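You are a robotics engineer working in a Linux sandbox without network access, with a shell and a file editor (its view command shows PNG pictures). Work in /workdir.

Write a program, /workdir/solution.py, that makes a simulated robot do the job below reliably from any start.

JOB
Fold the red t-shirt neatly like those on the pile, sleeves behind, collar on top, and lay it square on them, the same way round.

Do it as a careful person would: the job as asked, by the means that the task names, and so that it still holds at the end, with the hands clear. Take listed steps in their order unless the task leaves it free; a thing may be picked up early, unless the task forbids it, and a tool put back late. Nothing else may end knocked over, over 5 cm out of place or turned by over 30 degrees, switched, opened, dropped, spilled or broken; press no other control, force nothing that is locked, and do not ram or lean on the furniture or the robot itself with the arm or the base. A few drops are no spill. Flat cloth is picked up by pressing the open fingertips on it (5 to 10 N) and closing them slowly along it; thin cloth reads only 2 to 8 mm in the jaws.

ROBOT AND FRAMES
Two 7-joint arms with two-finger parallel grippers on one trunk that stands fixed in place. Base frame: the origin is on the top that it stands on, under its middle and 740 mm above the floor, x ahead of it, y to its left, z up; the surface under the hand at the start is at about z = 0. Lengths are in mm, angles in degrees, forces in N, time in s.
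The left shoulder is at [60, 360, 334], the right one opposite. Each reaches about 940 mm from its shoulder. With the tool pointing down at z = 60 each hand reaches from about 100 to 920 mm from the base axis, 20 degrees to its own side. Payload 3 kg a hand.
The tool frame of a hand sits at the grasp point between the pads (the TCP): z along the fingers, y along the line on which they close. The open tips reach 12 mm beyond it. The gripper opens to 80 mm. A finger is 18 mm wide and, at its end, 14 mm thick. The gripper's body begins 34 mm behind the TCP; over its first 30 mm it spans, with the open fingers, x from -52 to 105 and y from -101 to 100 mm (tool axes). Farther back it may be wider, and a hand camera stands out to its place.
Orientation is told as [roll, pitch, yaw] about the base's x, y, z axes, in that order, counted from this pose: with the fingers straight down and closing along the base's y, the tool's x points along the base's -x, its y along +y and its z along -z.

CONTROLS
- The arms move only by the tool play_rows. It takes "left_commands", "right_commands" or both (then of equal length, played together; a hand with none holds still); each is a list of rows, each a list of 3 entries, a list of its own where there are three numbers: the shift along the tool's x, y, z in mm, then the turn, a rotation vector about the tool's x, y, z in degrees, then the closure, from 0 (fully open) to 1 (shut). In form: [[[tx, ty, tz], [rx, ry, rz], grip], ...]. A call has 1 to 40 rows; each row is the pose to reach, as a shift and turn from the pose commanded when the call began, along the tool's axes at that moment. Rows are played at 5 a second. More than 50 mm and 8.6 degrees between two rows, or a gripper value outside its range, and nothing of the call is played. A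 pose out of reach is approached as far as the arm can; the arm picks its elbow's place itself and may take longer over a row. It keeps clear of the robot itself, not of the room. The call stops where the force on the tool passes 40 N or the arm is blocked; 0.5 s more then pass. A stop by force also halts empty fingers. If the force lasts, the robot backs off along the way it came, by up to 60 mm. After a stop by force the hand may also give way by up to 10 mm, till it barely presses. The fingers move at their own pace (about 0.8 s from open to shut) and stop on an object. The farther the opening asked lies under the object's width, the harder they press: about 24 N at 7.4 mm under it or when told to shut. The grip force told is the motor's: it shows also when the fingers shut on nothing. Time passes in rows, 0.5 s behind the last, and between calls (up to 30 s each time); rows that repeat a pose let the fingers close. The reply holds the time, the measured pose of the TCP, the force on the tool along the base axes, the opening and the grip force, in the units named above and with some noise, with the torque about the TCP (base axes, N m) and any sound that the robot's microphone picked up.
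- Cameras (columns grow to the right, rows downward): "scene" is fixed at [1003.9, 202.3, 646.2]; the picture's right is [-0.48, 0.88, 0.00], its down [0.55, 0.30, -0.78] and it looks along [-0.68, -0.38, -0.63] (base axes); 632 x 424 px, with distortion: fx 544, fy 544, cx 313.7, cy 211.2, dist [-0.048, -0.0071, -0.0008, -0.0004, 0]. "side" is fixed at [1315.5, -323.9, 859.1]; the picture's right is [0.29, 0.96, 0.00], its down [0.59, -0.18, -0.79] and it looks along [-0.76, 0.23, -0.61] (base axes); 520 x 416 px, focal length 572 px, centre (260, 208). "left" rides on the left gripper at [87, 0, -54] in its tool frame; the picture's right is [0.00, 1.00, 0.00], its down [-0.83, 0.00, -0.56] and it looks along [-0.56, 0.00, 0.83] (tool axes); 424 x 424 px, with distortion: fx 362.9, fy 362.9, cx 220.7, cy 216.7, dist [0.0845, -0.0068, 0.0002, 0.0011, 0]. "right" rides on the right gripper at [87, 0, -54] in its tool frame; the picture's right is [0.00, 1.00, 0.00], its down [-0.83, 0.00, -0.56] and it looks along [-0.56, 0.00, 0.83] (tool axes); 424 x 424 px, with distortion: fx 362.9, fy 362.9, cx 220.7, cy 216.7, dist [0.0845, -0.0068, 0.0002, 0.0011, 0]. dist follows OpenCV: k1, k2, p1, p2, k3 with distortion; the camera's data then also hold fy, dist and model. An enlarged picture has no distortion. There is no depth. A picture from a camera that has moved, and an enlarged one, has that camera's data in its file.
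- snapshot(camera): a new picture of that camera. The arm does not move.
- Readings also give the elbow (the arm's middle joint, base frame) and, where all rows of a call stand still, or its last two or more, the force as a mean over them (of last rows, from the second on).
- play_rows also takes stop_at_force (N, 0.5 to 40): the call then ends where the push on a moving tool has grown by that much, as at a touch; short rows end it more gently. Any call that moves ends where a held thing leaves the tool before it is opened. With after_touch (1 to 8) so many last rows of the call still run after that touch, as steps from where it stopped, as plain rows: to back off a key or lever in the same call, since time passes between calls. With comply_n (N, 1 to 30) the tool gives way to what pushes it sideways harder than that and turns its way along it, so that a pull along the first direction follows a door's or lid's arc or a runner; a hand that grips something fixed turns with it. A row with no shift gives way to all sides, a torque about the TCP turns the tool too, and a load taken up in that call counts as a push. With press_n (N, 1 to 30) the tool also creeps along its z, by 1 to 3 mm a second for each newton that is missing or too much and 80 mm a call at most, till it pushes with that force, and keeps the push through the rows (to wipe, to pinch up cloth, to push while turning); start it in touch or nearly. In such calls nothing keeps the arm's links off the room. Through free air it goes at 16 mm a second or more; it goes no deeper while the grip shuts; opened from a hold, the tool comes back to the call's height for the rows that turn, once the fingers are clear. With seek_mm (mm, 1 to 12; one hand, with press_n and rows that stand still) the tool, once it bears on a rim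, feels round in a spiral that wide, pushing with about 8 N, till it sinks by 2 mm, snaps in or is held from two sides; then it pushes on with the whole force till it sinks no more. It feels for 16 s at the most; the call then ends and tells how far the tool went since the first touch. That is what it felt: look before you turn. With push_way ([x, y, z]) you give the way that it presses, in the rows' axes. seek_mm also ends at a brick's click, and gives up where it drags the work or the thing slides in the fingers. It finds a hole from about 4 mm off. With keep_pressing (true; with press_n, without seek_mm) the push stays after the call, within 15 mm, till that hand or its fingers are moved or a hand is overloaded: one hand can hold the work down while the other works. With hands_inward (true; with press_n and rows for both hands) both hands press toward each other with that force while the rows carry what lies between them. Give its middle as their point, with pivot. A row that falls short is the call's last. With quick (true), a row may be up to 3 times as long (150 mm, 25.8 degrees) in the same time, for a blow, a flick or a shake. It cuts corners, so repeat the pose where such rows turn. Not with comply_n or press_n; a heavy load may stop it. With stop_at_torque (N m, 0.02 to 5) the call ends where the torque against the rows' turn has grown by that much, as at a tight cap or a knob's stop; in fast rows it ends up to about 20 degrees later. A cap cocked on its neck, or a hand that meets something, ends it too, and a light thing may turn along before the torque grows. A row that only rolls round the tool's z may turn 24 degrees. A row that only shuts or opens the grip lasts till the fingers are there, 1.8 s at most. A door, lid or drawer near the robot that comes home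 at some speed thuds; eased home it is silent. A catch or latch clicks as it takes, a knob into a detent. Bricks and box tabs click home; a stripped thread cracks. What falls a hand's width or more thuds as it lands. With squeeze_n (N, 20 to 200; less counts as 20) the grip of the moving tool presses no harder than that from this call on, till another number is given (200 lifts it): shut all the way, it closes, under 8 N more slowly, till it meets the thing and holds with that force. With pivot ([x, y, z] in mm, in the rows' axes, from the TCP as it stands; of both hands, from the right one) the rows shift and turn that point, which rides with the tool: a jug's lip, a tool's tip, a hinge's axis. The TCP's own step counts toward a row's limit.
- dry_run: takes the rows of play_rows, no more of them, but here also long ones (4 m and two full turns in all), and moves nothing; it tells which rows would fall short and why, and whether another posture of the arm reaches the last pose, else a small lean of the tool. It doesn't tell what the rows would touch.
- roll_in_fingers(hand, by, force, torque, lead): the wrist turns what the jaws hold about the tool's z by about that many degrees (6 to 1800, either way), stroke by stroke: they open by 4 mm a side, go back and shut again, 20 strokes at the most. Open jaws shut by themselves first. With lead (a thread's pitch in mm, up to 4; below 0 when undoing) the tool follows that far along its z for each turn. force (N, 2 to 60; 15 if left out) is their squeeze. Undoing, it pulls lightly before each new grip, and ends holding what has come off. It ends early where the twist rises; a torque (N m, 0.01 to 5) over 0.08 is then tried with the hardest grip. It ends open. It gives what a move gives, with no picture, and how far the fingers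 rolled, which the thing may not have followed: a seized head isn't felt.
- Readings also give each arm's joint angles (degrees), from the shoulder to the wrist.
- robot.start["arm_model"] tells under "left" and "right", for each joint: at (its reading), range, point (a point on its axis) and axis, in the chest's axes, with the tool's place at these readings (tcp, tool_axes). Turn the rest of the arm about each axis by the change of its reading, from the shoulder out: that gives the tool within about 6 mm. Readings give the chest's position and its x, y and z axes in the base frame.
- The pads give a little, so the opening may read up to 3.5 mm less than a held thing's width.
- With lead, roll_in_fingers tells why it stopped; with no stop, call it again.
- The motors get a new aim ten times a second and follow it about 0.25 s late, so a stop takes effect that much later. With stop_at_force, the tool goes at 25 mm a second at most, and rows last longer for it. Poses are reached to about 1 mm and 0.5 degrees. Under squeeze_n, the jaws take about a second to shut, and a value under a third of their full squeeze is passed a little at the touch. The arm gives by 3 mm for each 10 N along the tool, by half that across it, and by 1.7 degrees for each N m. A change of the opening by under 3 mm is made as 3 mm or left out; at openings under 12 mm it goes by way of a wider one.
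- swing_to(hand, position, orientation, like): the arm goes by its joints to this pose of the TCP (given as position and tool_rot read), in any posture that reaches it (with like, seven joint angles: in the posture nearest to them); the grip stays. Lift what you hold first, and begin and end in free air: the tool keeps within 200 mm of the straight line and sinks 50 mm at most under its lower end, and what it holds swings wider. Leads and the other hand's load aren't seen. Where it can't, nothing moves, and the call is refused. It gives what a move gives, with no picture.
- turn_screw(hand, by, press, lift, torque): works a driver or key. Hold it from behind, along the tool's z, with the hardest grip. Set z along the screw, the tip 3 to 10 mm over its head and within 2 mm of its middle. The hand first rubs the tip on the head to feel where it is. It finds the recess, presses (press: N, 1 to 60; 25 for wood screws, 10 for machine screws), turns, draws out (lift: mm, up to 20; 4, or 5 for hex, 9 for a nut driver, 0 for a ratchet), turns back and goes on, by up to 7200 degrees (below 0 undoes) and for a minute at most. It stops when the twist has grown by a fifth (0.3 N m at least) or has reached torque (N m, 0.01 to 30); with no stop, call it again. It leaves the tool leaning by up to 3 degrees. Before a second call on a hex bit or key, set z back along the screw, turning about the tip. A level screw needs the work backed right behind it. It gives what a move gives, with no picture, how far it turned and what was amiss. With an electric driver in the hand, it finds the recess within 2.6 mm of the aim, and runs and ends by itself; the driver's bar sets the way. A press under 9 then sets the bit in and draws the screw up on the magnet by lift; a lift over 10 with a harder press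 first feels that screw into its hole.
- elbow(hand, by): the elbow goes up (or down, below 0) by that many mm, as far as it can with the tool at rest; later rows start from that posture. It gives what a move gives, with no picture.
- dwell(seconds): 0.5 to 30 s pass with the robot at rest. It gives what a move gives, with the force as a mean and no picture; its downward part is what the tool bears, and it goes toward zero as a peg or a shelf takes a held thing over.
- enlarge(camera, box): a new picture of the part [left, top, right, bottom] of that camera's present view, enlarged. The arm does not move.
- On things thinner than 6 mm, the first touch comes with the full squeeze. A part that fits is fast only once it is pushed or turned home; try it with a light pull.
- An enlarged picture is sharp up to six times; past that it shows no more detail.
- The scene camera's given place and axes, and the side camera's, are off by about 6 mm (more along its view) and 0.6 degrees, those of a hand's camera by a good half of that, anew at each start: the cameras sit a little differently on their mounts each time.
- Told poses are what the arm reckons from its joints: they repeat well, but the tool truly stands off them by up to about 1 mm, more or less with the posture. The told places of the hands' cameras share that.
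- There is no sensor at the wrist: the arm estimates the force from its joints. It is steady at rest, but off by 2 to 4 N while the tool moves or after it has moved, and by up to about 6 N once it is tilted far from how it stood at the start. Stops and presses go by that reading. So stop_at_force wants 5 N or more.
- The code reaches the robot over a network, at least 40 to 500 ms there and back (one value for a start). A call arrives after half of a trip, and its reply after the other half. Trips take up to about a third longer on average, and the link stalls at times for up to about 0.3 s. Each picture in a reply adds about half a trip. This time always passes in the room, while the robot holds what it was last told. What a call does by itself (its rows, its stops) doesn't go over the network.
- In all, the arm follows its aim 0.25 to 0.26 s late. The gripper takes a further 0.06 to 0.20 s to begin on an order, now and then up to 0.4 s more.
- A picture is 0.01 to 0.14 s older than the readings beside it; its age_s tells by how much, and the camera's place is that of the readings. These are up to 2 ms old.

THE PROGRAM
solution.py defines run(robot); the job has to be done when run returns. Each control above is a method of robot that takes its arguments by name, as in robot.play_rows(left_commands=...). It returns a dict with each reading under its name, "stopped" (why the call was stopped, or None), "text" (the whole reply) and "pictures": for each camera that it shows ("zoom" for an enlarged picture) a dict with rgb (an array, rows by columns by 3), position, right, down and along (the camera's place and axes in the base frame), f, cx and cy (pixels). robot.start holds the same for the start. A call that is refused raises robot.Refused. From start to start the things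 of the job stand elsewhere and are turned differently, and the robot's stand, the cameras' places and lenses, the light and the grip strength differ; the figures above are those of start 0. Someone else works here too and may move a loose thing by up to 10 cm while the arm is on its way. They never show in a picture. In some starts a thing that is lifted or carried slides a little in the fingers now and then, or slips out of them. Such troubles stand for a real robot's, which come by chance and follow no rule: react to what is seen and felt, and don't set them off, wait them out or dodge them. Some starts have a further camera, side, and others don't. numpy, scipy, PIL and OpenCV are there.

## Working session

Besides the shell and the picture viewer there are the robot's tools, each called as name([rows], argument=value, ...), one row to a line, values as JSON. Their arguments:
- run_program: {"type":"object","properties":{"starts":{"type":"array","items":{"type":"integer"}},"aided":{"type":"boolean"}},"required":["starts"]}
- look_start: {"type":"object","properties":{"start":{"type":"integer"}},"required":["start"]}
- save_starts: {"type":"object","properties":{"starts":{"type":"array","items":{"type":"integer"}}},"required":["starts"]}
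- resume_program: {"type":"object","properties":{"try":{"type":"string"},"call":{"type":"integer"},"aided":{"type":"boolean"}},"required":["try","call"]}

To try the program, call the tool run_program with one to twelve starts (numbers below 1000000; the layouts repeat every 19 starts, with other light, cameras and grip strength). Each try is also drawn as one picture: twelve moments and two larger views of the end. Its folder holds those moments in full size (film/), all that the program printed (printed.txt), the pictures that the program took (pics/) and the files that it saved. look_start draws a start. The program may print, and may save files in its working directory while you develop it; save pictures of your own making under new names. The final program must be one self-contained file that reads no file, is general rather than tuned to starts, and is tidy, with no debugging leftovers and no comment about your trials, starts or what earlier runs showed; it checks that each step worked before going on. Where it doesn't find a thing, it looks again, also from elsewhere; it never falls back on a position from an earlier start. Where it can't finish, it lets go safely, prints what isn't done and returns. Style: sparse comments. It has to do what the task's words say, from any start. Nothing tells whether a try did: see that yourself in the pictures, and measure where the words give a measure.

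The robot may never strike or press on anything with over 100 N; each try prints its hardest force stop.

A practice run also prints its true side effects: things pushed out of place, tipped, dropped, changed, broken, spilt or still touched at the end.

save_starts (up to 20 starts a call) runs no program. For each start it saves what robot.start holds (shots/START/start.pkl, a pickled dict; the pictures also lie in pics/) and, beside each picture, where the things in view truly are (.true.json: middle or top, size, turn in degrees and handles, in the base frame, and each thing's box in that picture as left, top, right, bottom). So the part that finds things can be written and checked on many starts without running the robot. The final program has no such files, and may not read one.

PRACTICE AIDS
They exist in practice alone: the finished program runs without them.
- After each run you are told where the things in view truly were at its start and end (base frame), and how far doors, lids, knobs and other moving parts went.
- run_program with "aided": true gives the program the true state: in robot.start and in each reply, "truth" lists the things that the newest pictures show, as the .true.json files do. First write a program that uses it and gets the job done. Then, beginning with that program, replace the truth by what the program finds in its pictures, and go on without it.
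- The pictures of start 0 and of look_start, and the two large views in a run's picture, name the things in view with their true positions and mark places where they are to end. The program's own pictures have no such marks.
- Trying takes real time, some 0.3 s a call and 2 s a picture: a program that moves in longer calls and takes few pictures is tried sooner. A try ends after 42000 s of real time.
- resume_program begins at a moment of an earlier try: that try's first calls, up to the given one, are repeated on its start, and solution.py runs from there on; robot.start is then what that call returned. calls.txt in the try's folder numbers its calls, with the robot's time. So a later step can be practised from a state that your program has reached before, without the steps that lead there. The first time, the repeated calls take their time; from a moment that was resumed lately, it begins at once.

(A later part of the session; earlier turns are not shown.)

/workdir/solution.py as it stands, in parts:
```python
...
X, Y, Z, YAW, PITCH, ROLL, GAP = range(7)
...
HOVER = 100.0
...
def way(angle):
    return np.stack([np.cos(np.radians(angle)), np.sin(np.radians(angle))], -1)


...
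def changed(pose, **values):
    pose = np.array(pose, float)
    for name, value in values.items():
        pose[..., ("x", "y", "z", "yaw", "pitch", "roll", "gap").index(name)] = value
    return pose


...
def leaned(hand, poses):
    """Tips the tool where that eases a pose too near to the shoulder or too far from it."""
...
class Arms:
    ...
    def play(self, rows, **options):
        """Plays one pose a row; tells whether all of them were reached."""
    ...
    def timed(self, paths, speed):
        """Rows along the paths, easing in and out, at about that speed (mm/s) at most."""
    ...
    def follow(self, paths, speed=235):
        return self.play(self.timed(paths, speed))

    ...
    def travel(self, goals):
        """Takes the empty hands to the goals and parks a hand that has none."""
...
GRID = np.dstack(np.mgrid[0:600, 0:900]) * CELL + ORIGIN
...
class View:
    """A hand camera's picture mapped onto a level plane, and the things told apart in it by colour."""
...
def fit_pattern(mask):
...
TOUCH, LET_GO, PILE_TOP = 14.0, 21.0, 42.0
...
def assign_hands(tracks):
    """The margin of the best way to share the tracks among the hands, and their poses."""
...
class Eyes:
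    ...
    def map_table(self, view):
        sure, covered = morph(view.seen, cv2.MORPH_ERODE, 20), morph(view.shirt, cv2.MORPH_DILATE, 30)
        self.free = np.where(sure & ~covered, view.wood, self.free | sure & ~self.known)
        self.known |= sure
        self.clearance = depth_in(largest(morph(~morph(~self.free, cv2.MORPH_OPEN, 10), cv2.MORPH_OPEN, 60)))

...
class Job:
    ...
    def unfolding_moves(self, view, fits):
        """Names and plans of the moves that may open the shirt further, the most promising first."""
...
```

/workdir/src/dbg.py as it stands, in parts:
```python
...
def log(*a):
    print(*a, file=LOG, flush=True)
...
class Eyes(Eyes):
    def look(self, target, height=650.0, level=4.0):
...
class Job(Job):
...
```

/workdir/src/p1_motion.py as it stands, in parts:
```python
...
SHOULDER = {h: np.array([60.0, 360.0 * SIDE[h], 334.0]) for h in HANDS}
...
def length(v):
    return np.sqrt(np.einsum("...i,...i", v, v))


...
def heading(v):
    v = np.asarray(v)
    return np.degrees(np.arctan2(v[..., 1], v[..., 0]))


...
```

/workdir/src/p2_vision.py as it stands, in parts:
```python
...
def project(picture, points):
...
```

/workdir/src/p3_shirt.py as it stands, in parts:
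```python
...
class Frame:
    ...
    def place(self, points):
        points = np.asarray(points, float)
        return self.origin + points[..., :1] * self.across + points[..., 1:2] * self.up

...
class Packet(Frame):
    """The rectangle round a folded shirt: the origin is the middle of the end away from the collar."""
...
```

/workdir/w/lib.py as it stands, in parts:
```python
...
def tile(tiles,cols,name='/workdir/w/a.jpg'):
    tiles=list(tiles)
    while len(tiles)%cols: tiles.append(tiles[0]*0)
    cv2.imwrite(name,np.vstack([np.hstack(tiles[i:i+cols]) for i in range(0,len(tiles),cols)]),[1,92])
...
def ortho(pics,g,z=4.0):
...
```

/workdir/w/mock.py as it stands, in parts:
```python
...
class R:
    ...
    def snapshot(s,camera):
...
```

```bash
cd /workdir; grep -h "tauten.*!!" runs/008*/log.txt | cut -c1-250; python - <<'E'
exec(open('/workdir/w/lib.py').read())
for d in sorted(glob.glob('/workdir/runs/00[5-8]_*')):
    if not glob.glob(d+'/full.jsonl'): continue
    J={}
    for l in open(d+'/full.jsonl'):
        r=json.loads(l); J[r['n']]=r
    for l in open(d+'/log.txt'):
        m=re.search(r'#(\d+) (\w+) (n\d+).*stopped in row (\d+) \((\w+) hand\): the force.*? at (\d+) N',l)
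        if m:
            n,h=int(m[1]),m[5]; r=J[n]; p=J.get(n-1,r)
            print(d[14:],m[1],m[2],m[3],'row',m[4],h[0],m[6]+'N','pos',r[h+'_position'],'rot',np.round(r[h+'_tool_rot']),'F',np.round(r[h+'_ft_force']),'| before z',p[h+'_position'][2],'Fz',p[h+'_ft_force'][2],'dist',int(length(np.array(r[h+'_position'][:2])-SHOULDER[h][:2])))
E
```

```text
005_start0 31 pinch n3 row 2 r 52N pos [397.5, -198.0, 14.6] rot [ 1.  0. 20.] F [ 0. -1.  4.] | before z 14.7 Fz 1.5 dist 374
005_start2 42 travel n31 row 22 r 50N pos [476.0, -22.6, 99.5] rot [ 2. -2. 17.] F [-1. -2.  2.] | before z 99.5 Fz 1.5 dist 535
005_start9 48 pinch n8 row 3 r 53N pos [234.7, -118.8, 15.7] rot [-0. -0. 67.] F [0. 0. 1.] | before z 14.5 Fz 3.8 dist 297
006_start10 47 pinch n3 row 3 r 53N pos [383.7, -220.4, 15.4] rot [  0.   0. 108.] F [ 0. -1.  2.] | before z 15.5 Fz 3.1 dist 352
006_start11 71 pinch n4 row 2 l 50N pos [283.5, 115.7, 16.0] rot [  0.   4. -84.] F [ 1. -0.  3.] | before z 14.9 Fz 11.2 dist 331
006_start2 36 pinch n3 row 3 r 54N pos [347.1, -285.2, 15.5] rot [ 1. 11. -0.] F [0. 0. 5.] | before z 15.9 Fz 3.1 dist 296
006_start3 36 pinch n4 row 1 l 50N pos [367.5, 176.4, 14.5] rot [  0.  -0. -59.] F [-0.  1.  6.] | before z 14.2 Fz 29.8 dist 358
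006_start7 59 pinch n4 row 1 r 48N pos [236.7, -138.9, 16.1] rot [ 0. 14. 59.] F [-0.  3.  6.] | before z 15.8 Fz 11.7 dist 283
006_start7 79 pinch n3 row 3 r 49N pos [190.9, -66.1, 14.7] rot [-0.  7. 22.] F [-2. -0.  3.] | before z 15.2 Fz 0.2 dist 321
006_start8 47 pinch n3 row 2 l 56N pos [392.9, 140.8, 15.4] rot [   0.   -0. -121.] F [ 1. -1.  3.] | before z 15.1 Fz 11.1 dist 398
006_start9 65 pinch n3 row 3 r 51N pos [307.8, -126.8, 15.2] rot [-0.  1. 63.] F [ 2. -2.  2.] | before z 15.0 Fz 3.3 dist 340
008_start10 82 pinch n6 row 2 r 73N pos [312.7, -340.2, 17.8] rot [ 1. 22. 32.] F [ 2. -1.  2.] | before z 16.8 Fz 23.5 dist 253
008_start10 83 pinch n5 row 1 r 50N pos [312.7, -340.3, 16.5] rot [ 1. 22. 32.] F [ 2. -2. 20.] | before z 17.8 Fz 2.4 dist 253
008_start10 102 pinch n6 row 4 r 54N pos [321.4, -340.2, 17.3] rot [  0.  22. -50.] F [ 1. -1.  4.] | before z 16.9 Fz 6.3 dist 262
008_start2 61 press n5 row 5 l 54N pos [231.4, 81.2, 15.7] rot [  0.   4. -78.] F [-1.  0.  2.] | before z 23.2 Fz -0.2 dist 327
008_start3 77 press n5 row 5 l 51N pos [273.3, 173.1, 15.7] rot [ -1.  15. -22.] F [ 2.  2. 13.] | before z 22.7 Fz -1.3 dist 283
008_start5 83 press n3 row 2 l 66N pos [354.9, 224.8, 16.5] rot [ -1.   4. -38.] F [ 1. -0.  2.] | before z 14.8 Fz 25.3 dist 324
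```

```bash
cd /workdir; cp src/exp.py old/exp_drag.py; cat > src/exp.py <<'E'

def run(robot):
    try:
        go(robot)
    except BaseException:
        log(' !! ' + traceback.format_exc())

def go(robot):
    import re
    s = int(os.getcwd().split('start')[-1])
    job = Job(robot); hands = job.hands
    h = 'right'
    def note(tag):
        r = hands.reading; m = re.search(r'at (\d+) N', r['text'])
        out.append(f"{tag}{r[h + '_position'][2]:.1f}/{r[h + '_ft_force'][2]:.0f}" + (f"!{m[1]}" if m else '*' if r['stopped'] else ''))
    for dist, head in ((255, 55), (285, 60), (325, 50), (380, 65), (270, 45), (600, 55)):
        for method in 'ade':
            out = []
            p = leaned(h, np.array([*(SHOULDER[h][:2] + dist * way(head)), TOUCH, head + 20, 0, 0, 30.]))
            hands.travel({h: changed(p, z=HOVER)})
            hands.play({h: [changed(p, z=p[Z] + up) for up in (62, 42, 28, 19, 13, 9)]}); note('')
            t0 = job.robot.clock
            if method in 'ae':
                force = 7 if method == 'a' else 4
                for rows in (5, 3, 3, 5):
                    hands.play({h: [hands.pose[h]] * rows}, press_n=force); note('p')
                    if hands.reading[h + '_ft_force'][2] > force / 2 + 1 or hands.reading['stopped']: break
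            else:
                hands.play({h: [changed(hands.pose[h], z=z) for z in np.arange(21, 7, -0.7)]}, stop_at_force=6); note('d')
            out.append(f'({job.robot.clock - t0:.1f}s)')
            for _ in range(3):
                hands.play({h: [hands.pose[h]]}); note('h')
            inw = way(p[YAW] + 90)
            hands.play({h: [changed(hands.pose[h] + np.r_[share * inw * 15, up, np.zeros(4)], gap=(1 - share) * 30) for share, up in ((0.25, 0), (0.5, 0), (0.75, 0), (1, 0), (1.2, 2), (1.3, 6))]}); note('c')
            hands.follow({h: [changed(p, z=HOVER)]})
            log('T', dist, method, *out)
        hands.travel({})
E
cat src/p*.py src/dbg.py src/exp.py > solution.py; python w/mock.py 0 | cut -c1-200 | tail -4
```

```text
T 600 a 23.0/0 p15.0/7 (1.7s) h15.0/0 h15.0/0 h15.0/0 c21.0/0
T 600 d 23.0/0 d7.7/0 (4.7s) h7.7/0 h7.7/0 h7.7/0 c13.7/0
T 600 e 23.0/0 p15.0/4 (1.7s) h15.0/0 h15.0/0 h15.0/0 c21.0/0
 #150 travel n17 R0 t249.0 l[430, 500] z260.0 w80.0 F0 r[430, -500] z260.0 w80.0 F0 
```

run_program(starts=[0,7], aided=true)

```text
start 0: the program ran to its end; ended at 254 s after 170 calls; force stops 5, the hardest at 69 N; side effects: none; picture: runs/014_start0/film.png
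truly, at the start (base frame, mm): small red t-shirt middle [596.0, -58.0, 22.0], its own corners (two of the hem, then the upper outer ends) [[541.0, -66.0, 3.0], [601.0, -54.0, 2.0], [610.0, -127.0, 1.0], [586.0, 64.0, 2.0]], the middle of its top edge [650.0, -38.0, 2.0], 22% lying open; folded blue t-shirt middle [618.0, -447.0, 31.0], turned 1.0 degrees; folded green t-shirt middle [615.0, -449.0, 10.0], turned -1.0 degrees; green lead middle [395.0, 328.0, 11.0]; yellow lead middle [395.0, -388.0, 11.0]; red lead middle [395.0, -472.0, 11.0]; lead board middle [365.0, 370.0, 4.0], turned -90.0 degrees; cable board middle [365.0, -430.0, 4.0], turned -90.0 degrees; blue lead middle [395.0, 412.0, 11.0]; green plug middle [274.0, 307.0, 15.0], turned -90.0 degrees; green plug middle [274.0, 349.0, 15.0], turned -90.0 degrees; yellow plug middle [274.0, -367.0, 15.0], turned -90.0 degrees; blue plug middle [272.0, 391.0, 15.0], turned -90.0 degrees; yellow plug middle [274.0, -409.0, 15.0], turned -90.0 degrees
truly, at the end (base frame, mm): small red t-shirt middle [596.0, -58.0, 22.0], its own corners (two of the hem, then the upper outer ends) [[541.0, -66.0, 3.0], [601.0, -54.0, 2.0], [610.0, -127.0, 1.0], [586.0, 64.0, 2.0]], the middle of its top edge [650.0, -38.0, 2.0], 22% lying open; red lead middle [395.0, -472.0, 11.0]; blue lead middle [395.0, 412.0, 11.0]; cable board middle [365.0, -430.0, 4.0], turned -90.0 degrees; yellow lead middle [395.0, -388.0, 11.0]; red plug middle [274.0, -493.0, 15.0], turned -90.0 degrees; lead board middle [365.0, 370.0, 4.0], turned -90.0 degrees; red plug middle [274.0, -451.0, 15.0], turned -90.0 degrees; blue plug middle [272.0, 433.0, 15.0], turned -90.0 degrees; folded blue t-shirt middle [618.0, -447.0, 31.0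], turned 1.0 degrees; yellow plug middle [274.0, -409.0, 15.0], turned -90.0 degrees; green lead middle [395.0, 328.0, 11.0]; blue plug middle [272.0, 391.0, 15.0], turned -90.0 degrees; folded green t-shirt middle [615.0, -449.0, 10.0], turned -1.0 degrees; yellow plug middle [274.0, -367.0, 15.0], turned -90.0 degrees; green plug middle [274.0, 349.0, 15.0], turned -90.0 degrees

start 7: the program ran to its end; ended at 290 s after 176 calls; force stops 4, the hardest at 70 N; side effects: none; picture: runs/014_start7/film.png
truly, at the start (base frame, mm): small red t-shirt middle [585.0, -89.0, 22.0], its own corners (two of the hem, then the upper outer ends) [[531.0, -103.0, 3.0], [590.0, -85.0, 2.0], [605.0, -157.0, 1.0], [564.0, 32.0, 2.0]], the middle of its top edge [636.0, -64.0, 2.0], 22% lying open; yellow lead middle [395.0, -488.0, 11.0]; yellow plug middle [274.0, -467.0, 15.0], turned -90.0 degrees; cable board middle [365.0, -530.0, 4.0], turned -90.0 degrees; green lead middle [395.0, 228.0, 11.0]; red lead middle [395.0, -572.0, 11.0]; yellow plug middle [274.0, -509.0, 15.0], turned -90.0 degrees; folded blue t-shirt middle [621.0, -550.0, 31.0], turned 3.0 degrees; red plug middle [274.0, -551.0, 15.0], turned -90.0 degrees; folded green t-shirt middle [617.0, -551.0, 10.0], turned 0.0 degrees; lead board middle [365.0, 270.0, 4.0], turned -90.0 degrees; blue lead middle [395.0, 312.0, 11.0]; red plug middle [274.0, -593.0, 15.0], turned -90.0 degrees; green plug middle [274.0, 207.0, 15.0], turned -90.0 degrees
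truly, at the end (base frame, mm): small red t-shirt middle [585.0, -89.0, 22.0], its own corners (two of the hem, then the upper outer ends) [[531.0, -103.0, 3.0], [590.0, -85.0, 2.0], [605.0, -157.0, 1.0], [564.0, 32.0, 2.0]], the middle of its top edge [636.0, -64.0, 2.0], 22% lying open; yellow lead middle [395.0, -488.0, 11.0]; red lead middle [395.0, -572.0, 11.0]; cable board middle [365.0, -530.0, 4.0], turned -90.0 degrees; yellow plug middle [274.0, -509.0, 15.0], turned -90.0 degrees; yellow plug middle [274.0, -467.0, 15.0], turned -90.0 degrees; red plug middle [274.0, -551.0, 15.0], turned -90.0 degrees; folded blue t-shirt middle [621.0, -550.0, 31.0], turned 3.0 degrees; red plug middle [274.0, -593.0, 15.0], turned -90.0 degrees; blue lead middle [395.0, 312.0, 11.0]; folded green t-shirt middle [617.0, -551.0, 10.0], turned 0.0 degrees; blue plug middle [272.0, 333.0, 15.0], turned -90.0 degrees; lead board middle [365.0, 270.0, 4.0], turned -90.0 degrees; blue plug middle [272.0, 291.0, 15.0], turned -90.0 degrees; green lead middle [395.0, 228.0, 11.0]; green plug middle [274.0, 249.0, 15.0], turned -90.0 degrees
```

```bash
cd /workdir; grep -h '^T\|Trace\|Error\|leant' runs/014_*/log.txt | cut -c1-170; grep -h 'stopped' runs/014_start0/log.txt | cut -c1-420 | head -3
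```

```text
T 255 a 23.6/-0 p15.0/6 (1.6s) h15.0/6 h15.0/6 h15.0/6 c19.0/-2
T 255 d 22.6/-2 d14.8/-1* (3.1s) h14.8/-1 h14.8/-1 h14.8/-1 c21.1/-3
T 255 e 23.1/1 p20.7/0 p17.6/1 p16.6/0 p14.9/4 (5.5s) h14.9/4 h14.9/4 h14.9/4 c20.2/-2
T 285 a 23.0/0 p14.3/-1!40 (1.6s) h14.3/-0!40 h14.3/-1!40 h14.3/-1!40 c20.1/-1!40
T 285 d 22.4/0!40 d14.4/-1!40 (3.5s) h14.4/-0!40 h14.4/-0!40 h14.4/-0!40 c19.8/-2!40
T 285 e 22.7/-0!40 p16.4/-1!40 p14.4/8!40 (2.8s) h14.4/8!40 h14.4/8!40 h14.4/8!40 c18.6/-2!40
T 325 a 22.5/-0!40 p13.1/8!40 (1.6s) h13.1/8!40 h13.1/8!40 h13.1/8!40 c17.1/-2!40
T 325 d 22.9/0!40 d13.2/16!40 (3.5s) h13.2/1!40 h13.2/0!40 h13.2/0!40 c18.3/-3!40
T 325 e 22.8/1!40 p16.7/2!40 p15.8/1!40 p14.7/2!40 p12.9/3!40 (5.6s) h12.9/3!40 h12.9/3!40 h12.9/4!40 c17.5/-1!40
T 380 a 22.5/1!40 p16.6/1!40 p13.4/2!40 p12.4/5!40 (4.0s) h12.4/5!40 h12.4/5!40 h12.4/5!40 c12.4/-1!67
T 380 d 22.8/0!67 d12.6/0!67 (3.9s) h12.7/-0!67 h12.7/0!67 h12.7/0!67 c18.2/-2!67
T 380 e 23.3/0!67 p18.2/0!67 p14.5/-1!67 p12.6/6!67 (4.0s) h12.6/5!67 h12.6/6!67 h12.6/5!67 c12.5/0!67
T 270 a 23.1/1!67 p17.8/0!67 p15.0/-1!69 (3.0s) h14.7/-1!69 h14.7/-0!69 h14.7/-0!69 c20.2/-2!69
T 270 d 22.8/0!69 d14.6/0!69 (3.2s) h14.6/0!69 h14.6/0!69 h14.6/0!69 c20.4/-2!69
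T 270 e 23.0/1!69 p19.8/1!69 p18.6/1!69 p17.4/1!69 p15.7/0!69 (5.5s) h15.7/0!69 h15.7/0!69 h15.7/0!69 c21.3/-3!69
T 600 a 22.7/1!69 p12.3/10!69 (1.6s) h12.3/8!69 h12.3/8!69 h12.3/8!69 c15.3/-1!69
T 600 d 23.8/1!69 d12.7/-0!69 (4.0s) h12.7/-0!69 h12.7/-0!69 h12.7/-0!69 c18.1/-1!69
T 600 e 23.5/1!69 p17.8/0!69 p13.2/2!69 p12.2/3!69 (4.0s) h12.2/3!69 h12.2/4!69 h12.2/3!69 c17.3/-1!69
T 255 a 23.4/0 p15.2/-0 p14.2/7 (3.1s) h14.2/7 h14.2/6 h14.2/7 c18.5/1
T 255 d 22.6/0 d14.6/1!40 (3.4s) h14.7/1!40 h14.7/1!40 h14.7/1!40 c20.2/0!40
T 255 e 22.8/-1!40 p17.1/1!40 p15.0/1!40 p14.6/0!40 p14.3/5!40 (6.2s) h14.3/5!40 h14.3/5!40 h14.3/5!40 c20.0/-2!40
T 285 a 23.1/1!40 p13.8/1!40 p13.6/8!40 (3.1s) h13.6/8!40 h13.6/8!40 h13.6/8!40 c18.1/-1!40
T 285 d 22.8/1!40 d13.9/4!40 (3.7s) h13.9/1!40 h13.9/0!40 h13.9/0!40 c19.4/-2!40
T 285 e 22.8/1!40 p20.5/1!40 p19.5/1!40 p17.2/0!40 p14.2/0!40 (6.2s) h14.2/-0!40 h14.2/0!40 h14.2/0!40 c19.8/-1!40
T 325 a 22.7/0!40 p12.6/-0!40 p12.4/7!40 (3.1s) h12.4/7!40 h12.4/7!40 h12.4/7!40 c16.7/-0!40
T 325 d 23.2/1!40 d12.6/2!40 (3.8s) h12.6/1!40 h12.6/1!40 h12.6/1!40 c18.3/-0!40
T 325 e 22.8/1!40 p18.7/2!40 p17.8/1!40 p16.6/2!40 p14.5/2!40 (6.2s) h14.5/2!40 h14.5/2!40 h14.5/2!40 c20.6/-0!40
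T 380 a 22.2/2!40 p16.9/2!40 p13.9/1!40 p11.9/7!40 (4.4s) h11.9/6!40 h11.9/7!40 h11.9/7!40 c11.8/0!70
T 380 d 22.9/1!70 d11.9/3!70 (4.0s) h11.9/2!70 h11.9/2!70 h11.9/2!70 c17.5/-2!70
T 380 e 23.0/1!70 p19.9/0!70 p16.2/-1!70 p12.0/2!70 p12.0/4!70 (6.3s) h11.9/5!70 h11.9/5!70 h11.9/5!70 c17.0/-1!70
T 270 a 22.1/0!70 p14.3/0!70 (1.9s) h14.4/0!70 h14.4/0!70 h14.4/0!70 c20.5/-1!70
T 270 d 22.8/1!70 d14.4/-0!70 (3.6s) h14.4/0!70 h14.4/0!70 h14.4/0!70 c19.8/-1!70
T 270 e 22.7/0!70 p19.9/0!70 p17.1/1!70 p16.4/0!70 p14.6/1!70 (6.2s) h14.6/1!70 h14.6/1!70 h14.6/1!70 c19.8/-1!70
T 600 a 22.7/1!70 p14.1/1!70 p11.6/9!70 (3.1s) h11.6/9!70 h11.6/9!70 h11.6/9!70 c11.6/2!70
T 600 d 22.8/1!70 d11.4/1!70 (4.6s) h11.5/0!70 h11.5/0!70 h11.5/0!70 c17.1/-1!70
T 600 e 22.3/-0!70 p14.5/2!70 p12.1/2!70 p11.4/5!70 (4.5s) h11.4/5!70 h11.4/5!70 h11.4/5!70 c16.4/-0!70
 #11 go n20 R25 t18.5 r[207, -151] z14.8 w29.6 F-1 !!["stopped in row 13 (right hand): the force on the tool changed by as much as was asked; the commanded pose now lies on the row's line, as far along as the tool got"]
 #31 go n5 R67 t48.0 r[202, -115] z14.3 w31.4 F-1 !!['stopped in row 5 (right hand): the force on the tool passed its limit at 40 N (the readings are from after the stop); the commanded pose is now the measured one']
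 #39 go n20 R84 t60.1 r[203, -113] z14.4 w30.0 F-1 !!["stopped in row 15 (right hand): the force on the tool changed by as much as was asked; the commanded pose now lies on the row's line, as far along as the tool got"]
```

```bash
cd /workdir; for s in 0 7; do grep -h 'passed its limit\|^T' runs/014_start$s/log.txt | sed -E 's/ R[0-9]+ t[0-9.]+//; s/\(right hand\): the force on the tool passed its limit//; s/\(the readings.*//; s/^(T [0-9]+ .).*/\1/' | tr '\n' '|' | cut -c1-1500; echo; done
```

```text
T 255 a|T 255 d|T 255 e| #31 go n5 r[202, -115] z14.3 w31.4 F-1 !!['stopped in row 5  at 40 N |T 285 a|T 285 d|T 285 e|T 325 a|T 325 d|T 325 e| #91 go n6 r[210, -16] z12.4 w0.0 F-1 !!['stopped in row 5  at 67 N |T 380 a|T 380 d| #109 go n6 r[212, -16] z12.5 w0.0 F0 !!['stopped in row 4  at 60 N |T 380 e| #115 go n3 r[250, -171] z15.0 w31.8 F-1 !!['stopped in row 3  at 69 N |T 270 a| #124 go n20 r[251, -170] z14.6 w30.0 F0 !!['stopped in row 13  at 43 N |T 270 d|T 270 e|T 600 a|T 600 d|T 600 e|

T 255 a| #12 go n20 r[206, -151] z14.6 w29.6 F1 !!['stopped in row 14  at 40 N |T 255 d|T 255 e|T 285 a|T 285 d|T 285 e|T 325 a|T 325 d|T 325 e| #96 go n6 r[210, -15] z11.8 w0.0 F0 !!['stopped in row 5  at 70 N |T 380 a|T 380 d|T 380 e| #120 go n5 r[250, -172] z14.3 w31.5 F0 !!['stopped in row 5  at 40 N |T 270 a|T 270 d|T 270 e| #155 go n6 r[405, 132] z11.6 w24.5 F2 !!['stopped in row 2  at 40 N |T 600 a|T 600 d|T 600 e|
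```

```bash
cd /workdir
python - <<'E'
exec(open('/workdir/w/lib.py').read())
st=pickle.load(open('/workdir/shots/2/start.pkl','rb'))
print(list(st['pictures']))
T=[]
for s in (2,10,18,0,6,13):
    st=pickle.load(open(f'/workdir/shots/{s}/start.pkl','rb'))
    p=st['pictures']['scene']; im=np.ascontiguousarray(p['rgb'][:,:,::-1])
    for z in range(0,1000,100):
        u=project(p,[0,0,z])
        if np.isfinite(u).all(): cv2.circle(im,tuple(map(int,u)),2,(0,255,0),-1)
    T.append(cv2.resize(im,(632,424)))
tile(T,3)
E
```

```text
['scene', 'right', 'left', 'side']
```

View /workdir/w/a.jpg

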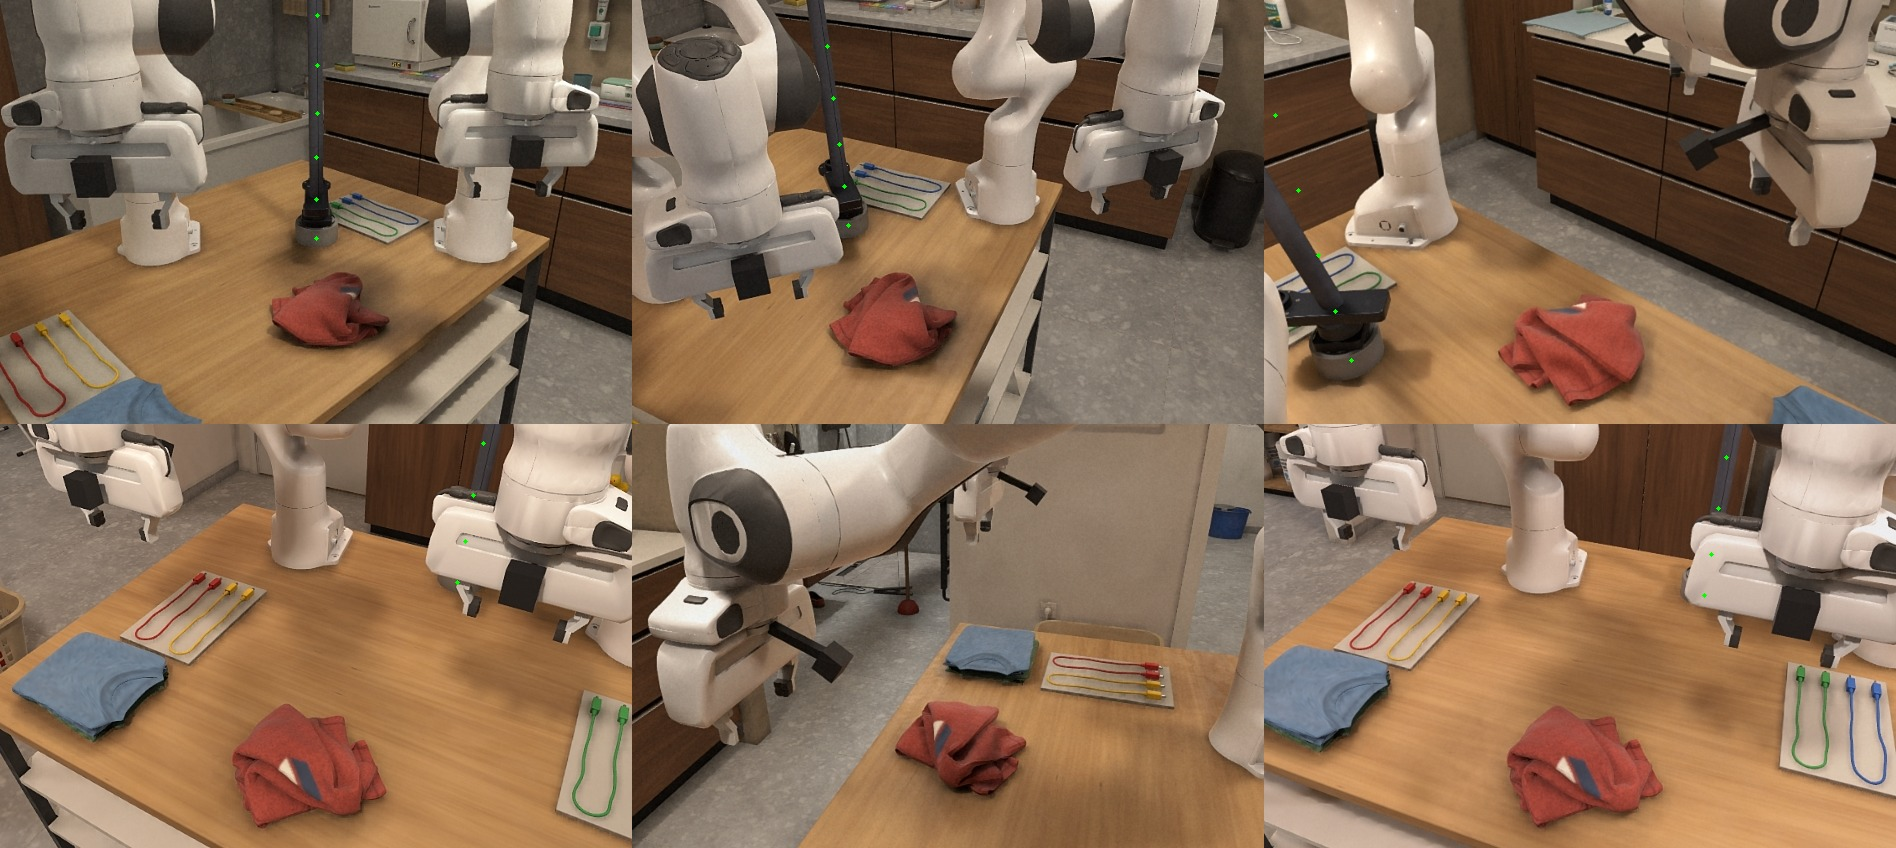

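```bash
cd /workdir; cat >> w/lib.py <<'E'
def job_at(run,s,k):
    o=look(run,s,k)
    class Rb: start=pickle.load(open(f'/workdir/shots/{int(s)%19}/start.pkl','rb'))
    j=Job(Rb); v=View(o['pic'],o['level'])
    j.eyes.free=np.unpackbits(o['free'])[:GRID.shape[0]*GRID.shape[1]].reshape(GRID.shape[:2])>0; j.eyes.known[:]=True
    j.eyes.places=o.get('places',{}); j.eyes.map_table(v); j.history=o['history']; j.hands.released=o['released']
    return j,v,o
E
python - <<'E'
exec(open('/workdir/w/lib.py').read())
j,v,o=job_at('008',2,10)
fits=fit_pattern(v.shirt)
name,(tracks,mid)=next(m for m in j.unfolding_moves(v,fits) if m[1])
m,P=assign_hands(tracks); print(name,m)
for h in P: print(h,P[h].round().astype(int).tolist())
open('/workdir/src/exp.py','w').write('''
def run(robot):
    job = Job(robot); hands = job.hands
    P = {h: np.array(p, float) for h, p in %r.items()}
    hands.travel({h: changed(p[0], z=100) for h, p in P.items()})
    rows = hands.timed({h: p[1:-1] for h, p in P.items()}, 220)
    for i in range(0, len(rows['left']), 2):
        hands.follow({h: r[i:i + 2] for h, r in rows.items()})
        if 'leant' in hands.reading['text'] or 'meet' in hands.reading['text'] or i == 18:
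            for c in ('scene', 'side'): cv2.imwrite(f'd{i:02d}{c}.jpg', job.robot.snapshot(camera=c)['pictures'][c]['rgb'][:, :, ::-1])
    hands.travel({})
    log(robot.dry_run(right_commands=[[[0, 500, 0], [0, 0, 0], 0], [[0, 0, 0], [0, 0, 0], 0]], left_commands=[[[0, -500, 0], [0, 0, 0], 0], [[0, 0, 0], [0, 0, 0], 0]]))
'''%({h:p.round(1).tolist() for h,p in P.items()},))
E
cat src/p*.py src/dbg.py src/exp.py > solution.py
```

```text
hem 14.577923151700844
left [[583, -93, 14, 45, 0, 0, 0], [588, -87, 218, 45, 0, 0, 0], [520, -7, 328, 41, 0, 0, 0], [451, 74, 373, 37, 0, 0, 0], [382, 153, 408, 34, 0, 0, 0], [312, 233, 437, 30, 7, 0, 0], [415, 55, 225, 30, 0, 0, 0], [510, -110, 56, 30, 0, 0, 0], [550, -180, 21, 30, 0, 0, 0], [558, -194, 21, 30, 0, 0, 0]]
right [[398, -276, 14, 45, 0, 0, 0], [392, -281, 218, 45, 1, 0, 0], [312, -188, 328, 41, 0, 0, 0], [232, -94, 373, 37, 0, 0, 0], [152, 0, 408, 34, 0, 0, 0], [73, 95, 437, 20, 22, -9, 0], [176, -83, 225, 30, 9, -5, 0], [271, -248, 56, 30, 22, 0, 0], [311, -318, 21, 30, 22, 0, 0], [319, -332, 21, 30, 22, 0, 0]]
```

run_program(starts=[2], aided=true)

```text
start 2: the program ran to its end; ended at 38 s after 23 calls; force stops 0; side effects: none; picture: runs/015_start2/film.png
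truly, at the start (base frame, mm): small red t-shirt middle [326.0, 18.0, 22.0], its own corners (two of the hem, then the upper outer ends) [[320.0, -37.0, 3.0], [323.0, 25.0, 2.0], [396.0, 15.0, 1.0], [204.0, 39.0, 2.0]], the middle of its top edge [319.0, 76.0, 2.0], 22% lying open; folded blue t-shirt middle [647.0, -268.0, 31.0], turned 46.0 degrees; folded green t-shirt middle [646.0, -272.0, 10.0], turned 44.0 degrees; yellow lead middle [448.0, -384.0, 11.0]; red lead middle [507.0, -443.0, 11.0]; cable board middle [456.0, -435.0, 4.0], turned -45.0 degrees
truly, at the end (base frame, mm): small red t-shirt middle [326.0, 18.0, 22.0], its own corners (two of the hem, then the upper outer ends) [[320.0, -37.0, 3.0], [323.0, 25.0, 2.0], [396.0, 15.0, 1.0], [204.0, 39.0, 2.0]], the middle of its top edge [319.0, 76.0, 2.0], 22% lying open; red plug middle [407.0, -514.0, 15.0], turned -45.0 degrees; red plug middle [436.0, -544.0, 15.0], turned -45.0 degrees; yellow plug middle [377.0, -484.0, 15.0], turned -45.0 degrees; yellow plug middle [347.0, -454.0, 15.0], turned -45.0 degrees; cable board middle [456.0, -435.0, 4.0], turned -45.0 degrees; red lead middle [507.0, -443.0, 11.0]; yellow lead middle [448.0, -384.0, 11.0]; folded blue t-shirt middle [650.0, -271.0, 31.0], turned 46.0 degrees; folded green t-shirt middle [647.0, -272.0, 10.0], turned 44.0 degrees
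```

```bash
cd /workdir; sed -E 's/ R[0-9]+ t[0-9.]+//' runs/015_start2/log.txt | cut -c1-420; ls runs/015_start2/*.jpg
```

```text
 #1 travel n11 l[583, -92] z99.6 w0.0 F0 r[398, -276] z100.0 w0.0 F2 
 #2 run n3 l[586, -89] z163.7 w0.0 F0 r[395, -279] z163.8 w0.0 F2 
 #3 run n4 l[576, -72] z238.6 w0.0 F-1 r[378, -264] z238.5 w0.0 F-0 
 #4 run n4 l[540, -30] z294.6 w0.0 F0 r[336, -216] z294.8 w0.0 F2 
 #5 run n4 l[501, 15] z340.4 w0.0 F-0 r[290, -162] z340.4 w0.0 F1 
 #6 run n4 l[456, 68] z369.9 w0.0 F0 r[237, -101] z369.9 w0.0 F1 
 #7 run n4 l[410, 121] z393.4 w0.0 F-0 r[185, -38] z393.4 w0.0 F0 
 #8 run n4 l[370, 166] z412.2 w0.0 F-0 r[140, 16] z412.2 w0.0 F3 
 #9 run n4 l[340, 200] z425.3 w0.0 F-1 r[106, 55] z424.7 w0.0 F3 
 #10 run n4 l[313, 232] z435.6 w0.0 F1 r[74, 94] z435.3 w0.0 F0 
 #11 run n4 l[343, 180] z374.1 w0.0 F1 r[103, 42] z374.1 w0.0 F1 
 #14 run n4 l[371, 128] z313.2 w0.0 F1 r[134, -10] z312.8 w0.0 F2 
 #15 run n4 l[402, 78] z251.1 w0.0 F-1 r[163, -61] z252.2 w0.0 F2 
 #16 run n4 l[433, 23] z193.1 w0.0 F-0 r[193, -114] z193.0 w0.0 F1 
 #17 run n4 l[464, -31] z135.9 w0.0 F-0 r[225, -170] z136.5 w0.0 F1 
 #18 run n4 l[497, -87] z79.5 w0.0 F1 r[257, -225] z79.2 w0.0 F2 
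 #19 run n4 l[531, -150] z36.4 w0.0 F2 r[294, -287] z36.7 w0.0 F1 
 #20 run n3 l[551, -180] z21.7 w0.0 F1 r[312, -318] z21.2 w0.0 F1 
 #21 rise n4 l[551, -180] z99.6 w0.0 F-1 r[311, -318] z99.9 w0.0 F1 
 #22 travel n18 l[429, 500] z259.7 w78.0 F-0 r[431, -500] z259.5 w79.0 F1 
{'stopped': None, 'text': 'every row is in reach', 'every row is in reach': '', 'truth': [{'name': 'small red t-shirt', 'centre': [326.0, 18.0, 22.0], 'corners': [[353.0, 126.0, 11.0], [197.0, 30.0, 6.0], [284.0, -86.0, 15.0], [409.0, -27.0, 16.0]], 'top_z': 65.0, 'own_corners': [[320.0, -37.0, 3.0], [323.0, 25.0, 2.0], [396.0, 15.0, 1.0], [204.0, 39.0, 2.0]], 'lies_open': 0.22, 'neck': [319.0, 76.0, 2.0]}, {'name': 
runs/015_start2/d18scene.jpg
runs/015_start2/d18side.jpg
```

```bash
cd /workdir; python - <<'E'
exec(open('/workdir/w/lib.py').read())
T=[]
for s,a,b in ((0,12,13),(1,17,18),(4,13,14),(6,13,14),(10,15,16)):
    for k,off in ((a,1),(b,0)):
        o=look('008',s,k); v=View(o['pic'],o['level']); p=Packet(v.shirt)
        t=o['truth']
        if (np.array(t['neck'][:2])-p.middle)@p.up<20: p=Packet(v.shirt,heading(np.array(t['neck'][:2])-p.middle))
        g=(np.dstack(np.mgrid[0:330,0:330][::-1])/330-.5)*290*[1,-1]+[0,p.size[1]-112]
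        im=ortho([o['pic']],p.place(g),o['level'])
        im=np.clip(im*(200/np.median(v.rgb[v.shirt][:,0])),0,255).astype(np.uint8); cv2.putText(im,f'{s}:{k}',(5,16),0,.5,(0,0,0),2); T.append(im)
    for c in ('scene','side'):
        f=glob.glob(f'/workdir/runs/008_start{s}/s{b}_packet_{c}.jpg')
        T.append(cv2.resize(cv2.imread(f[0]),(440,440),interpolation=cv2.INTER_AREA)[55:-55,55:-55] if f else T[0]*0)
tile(T,4)
E
```

```text
(no output)
```

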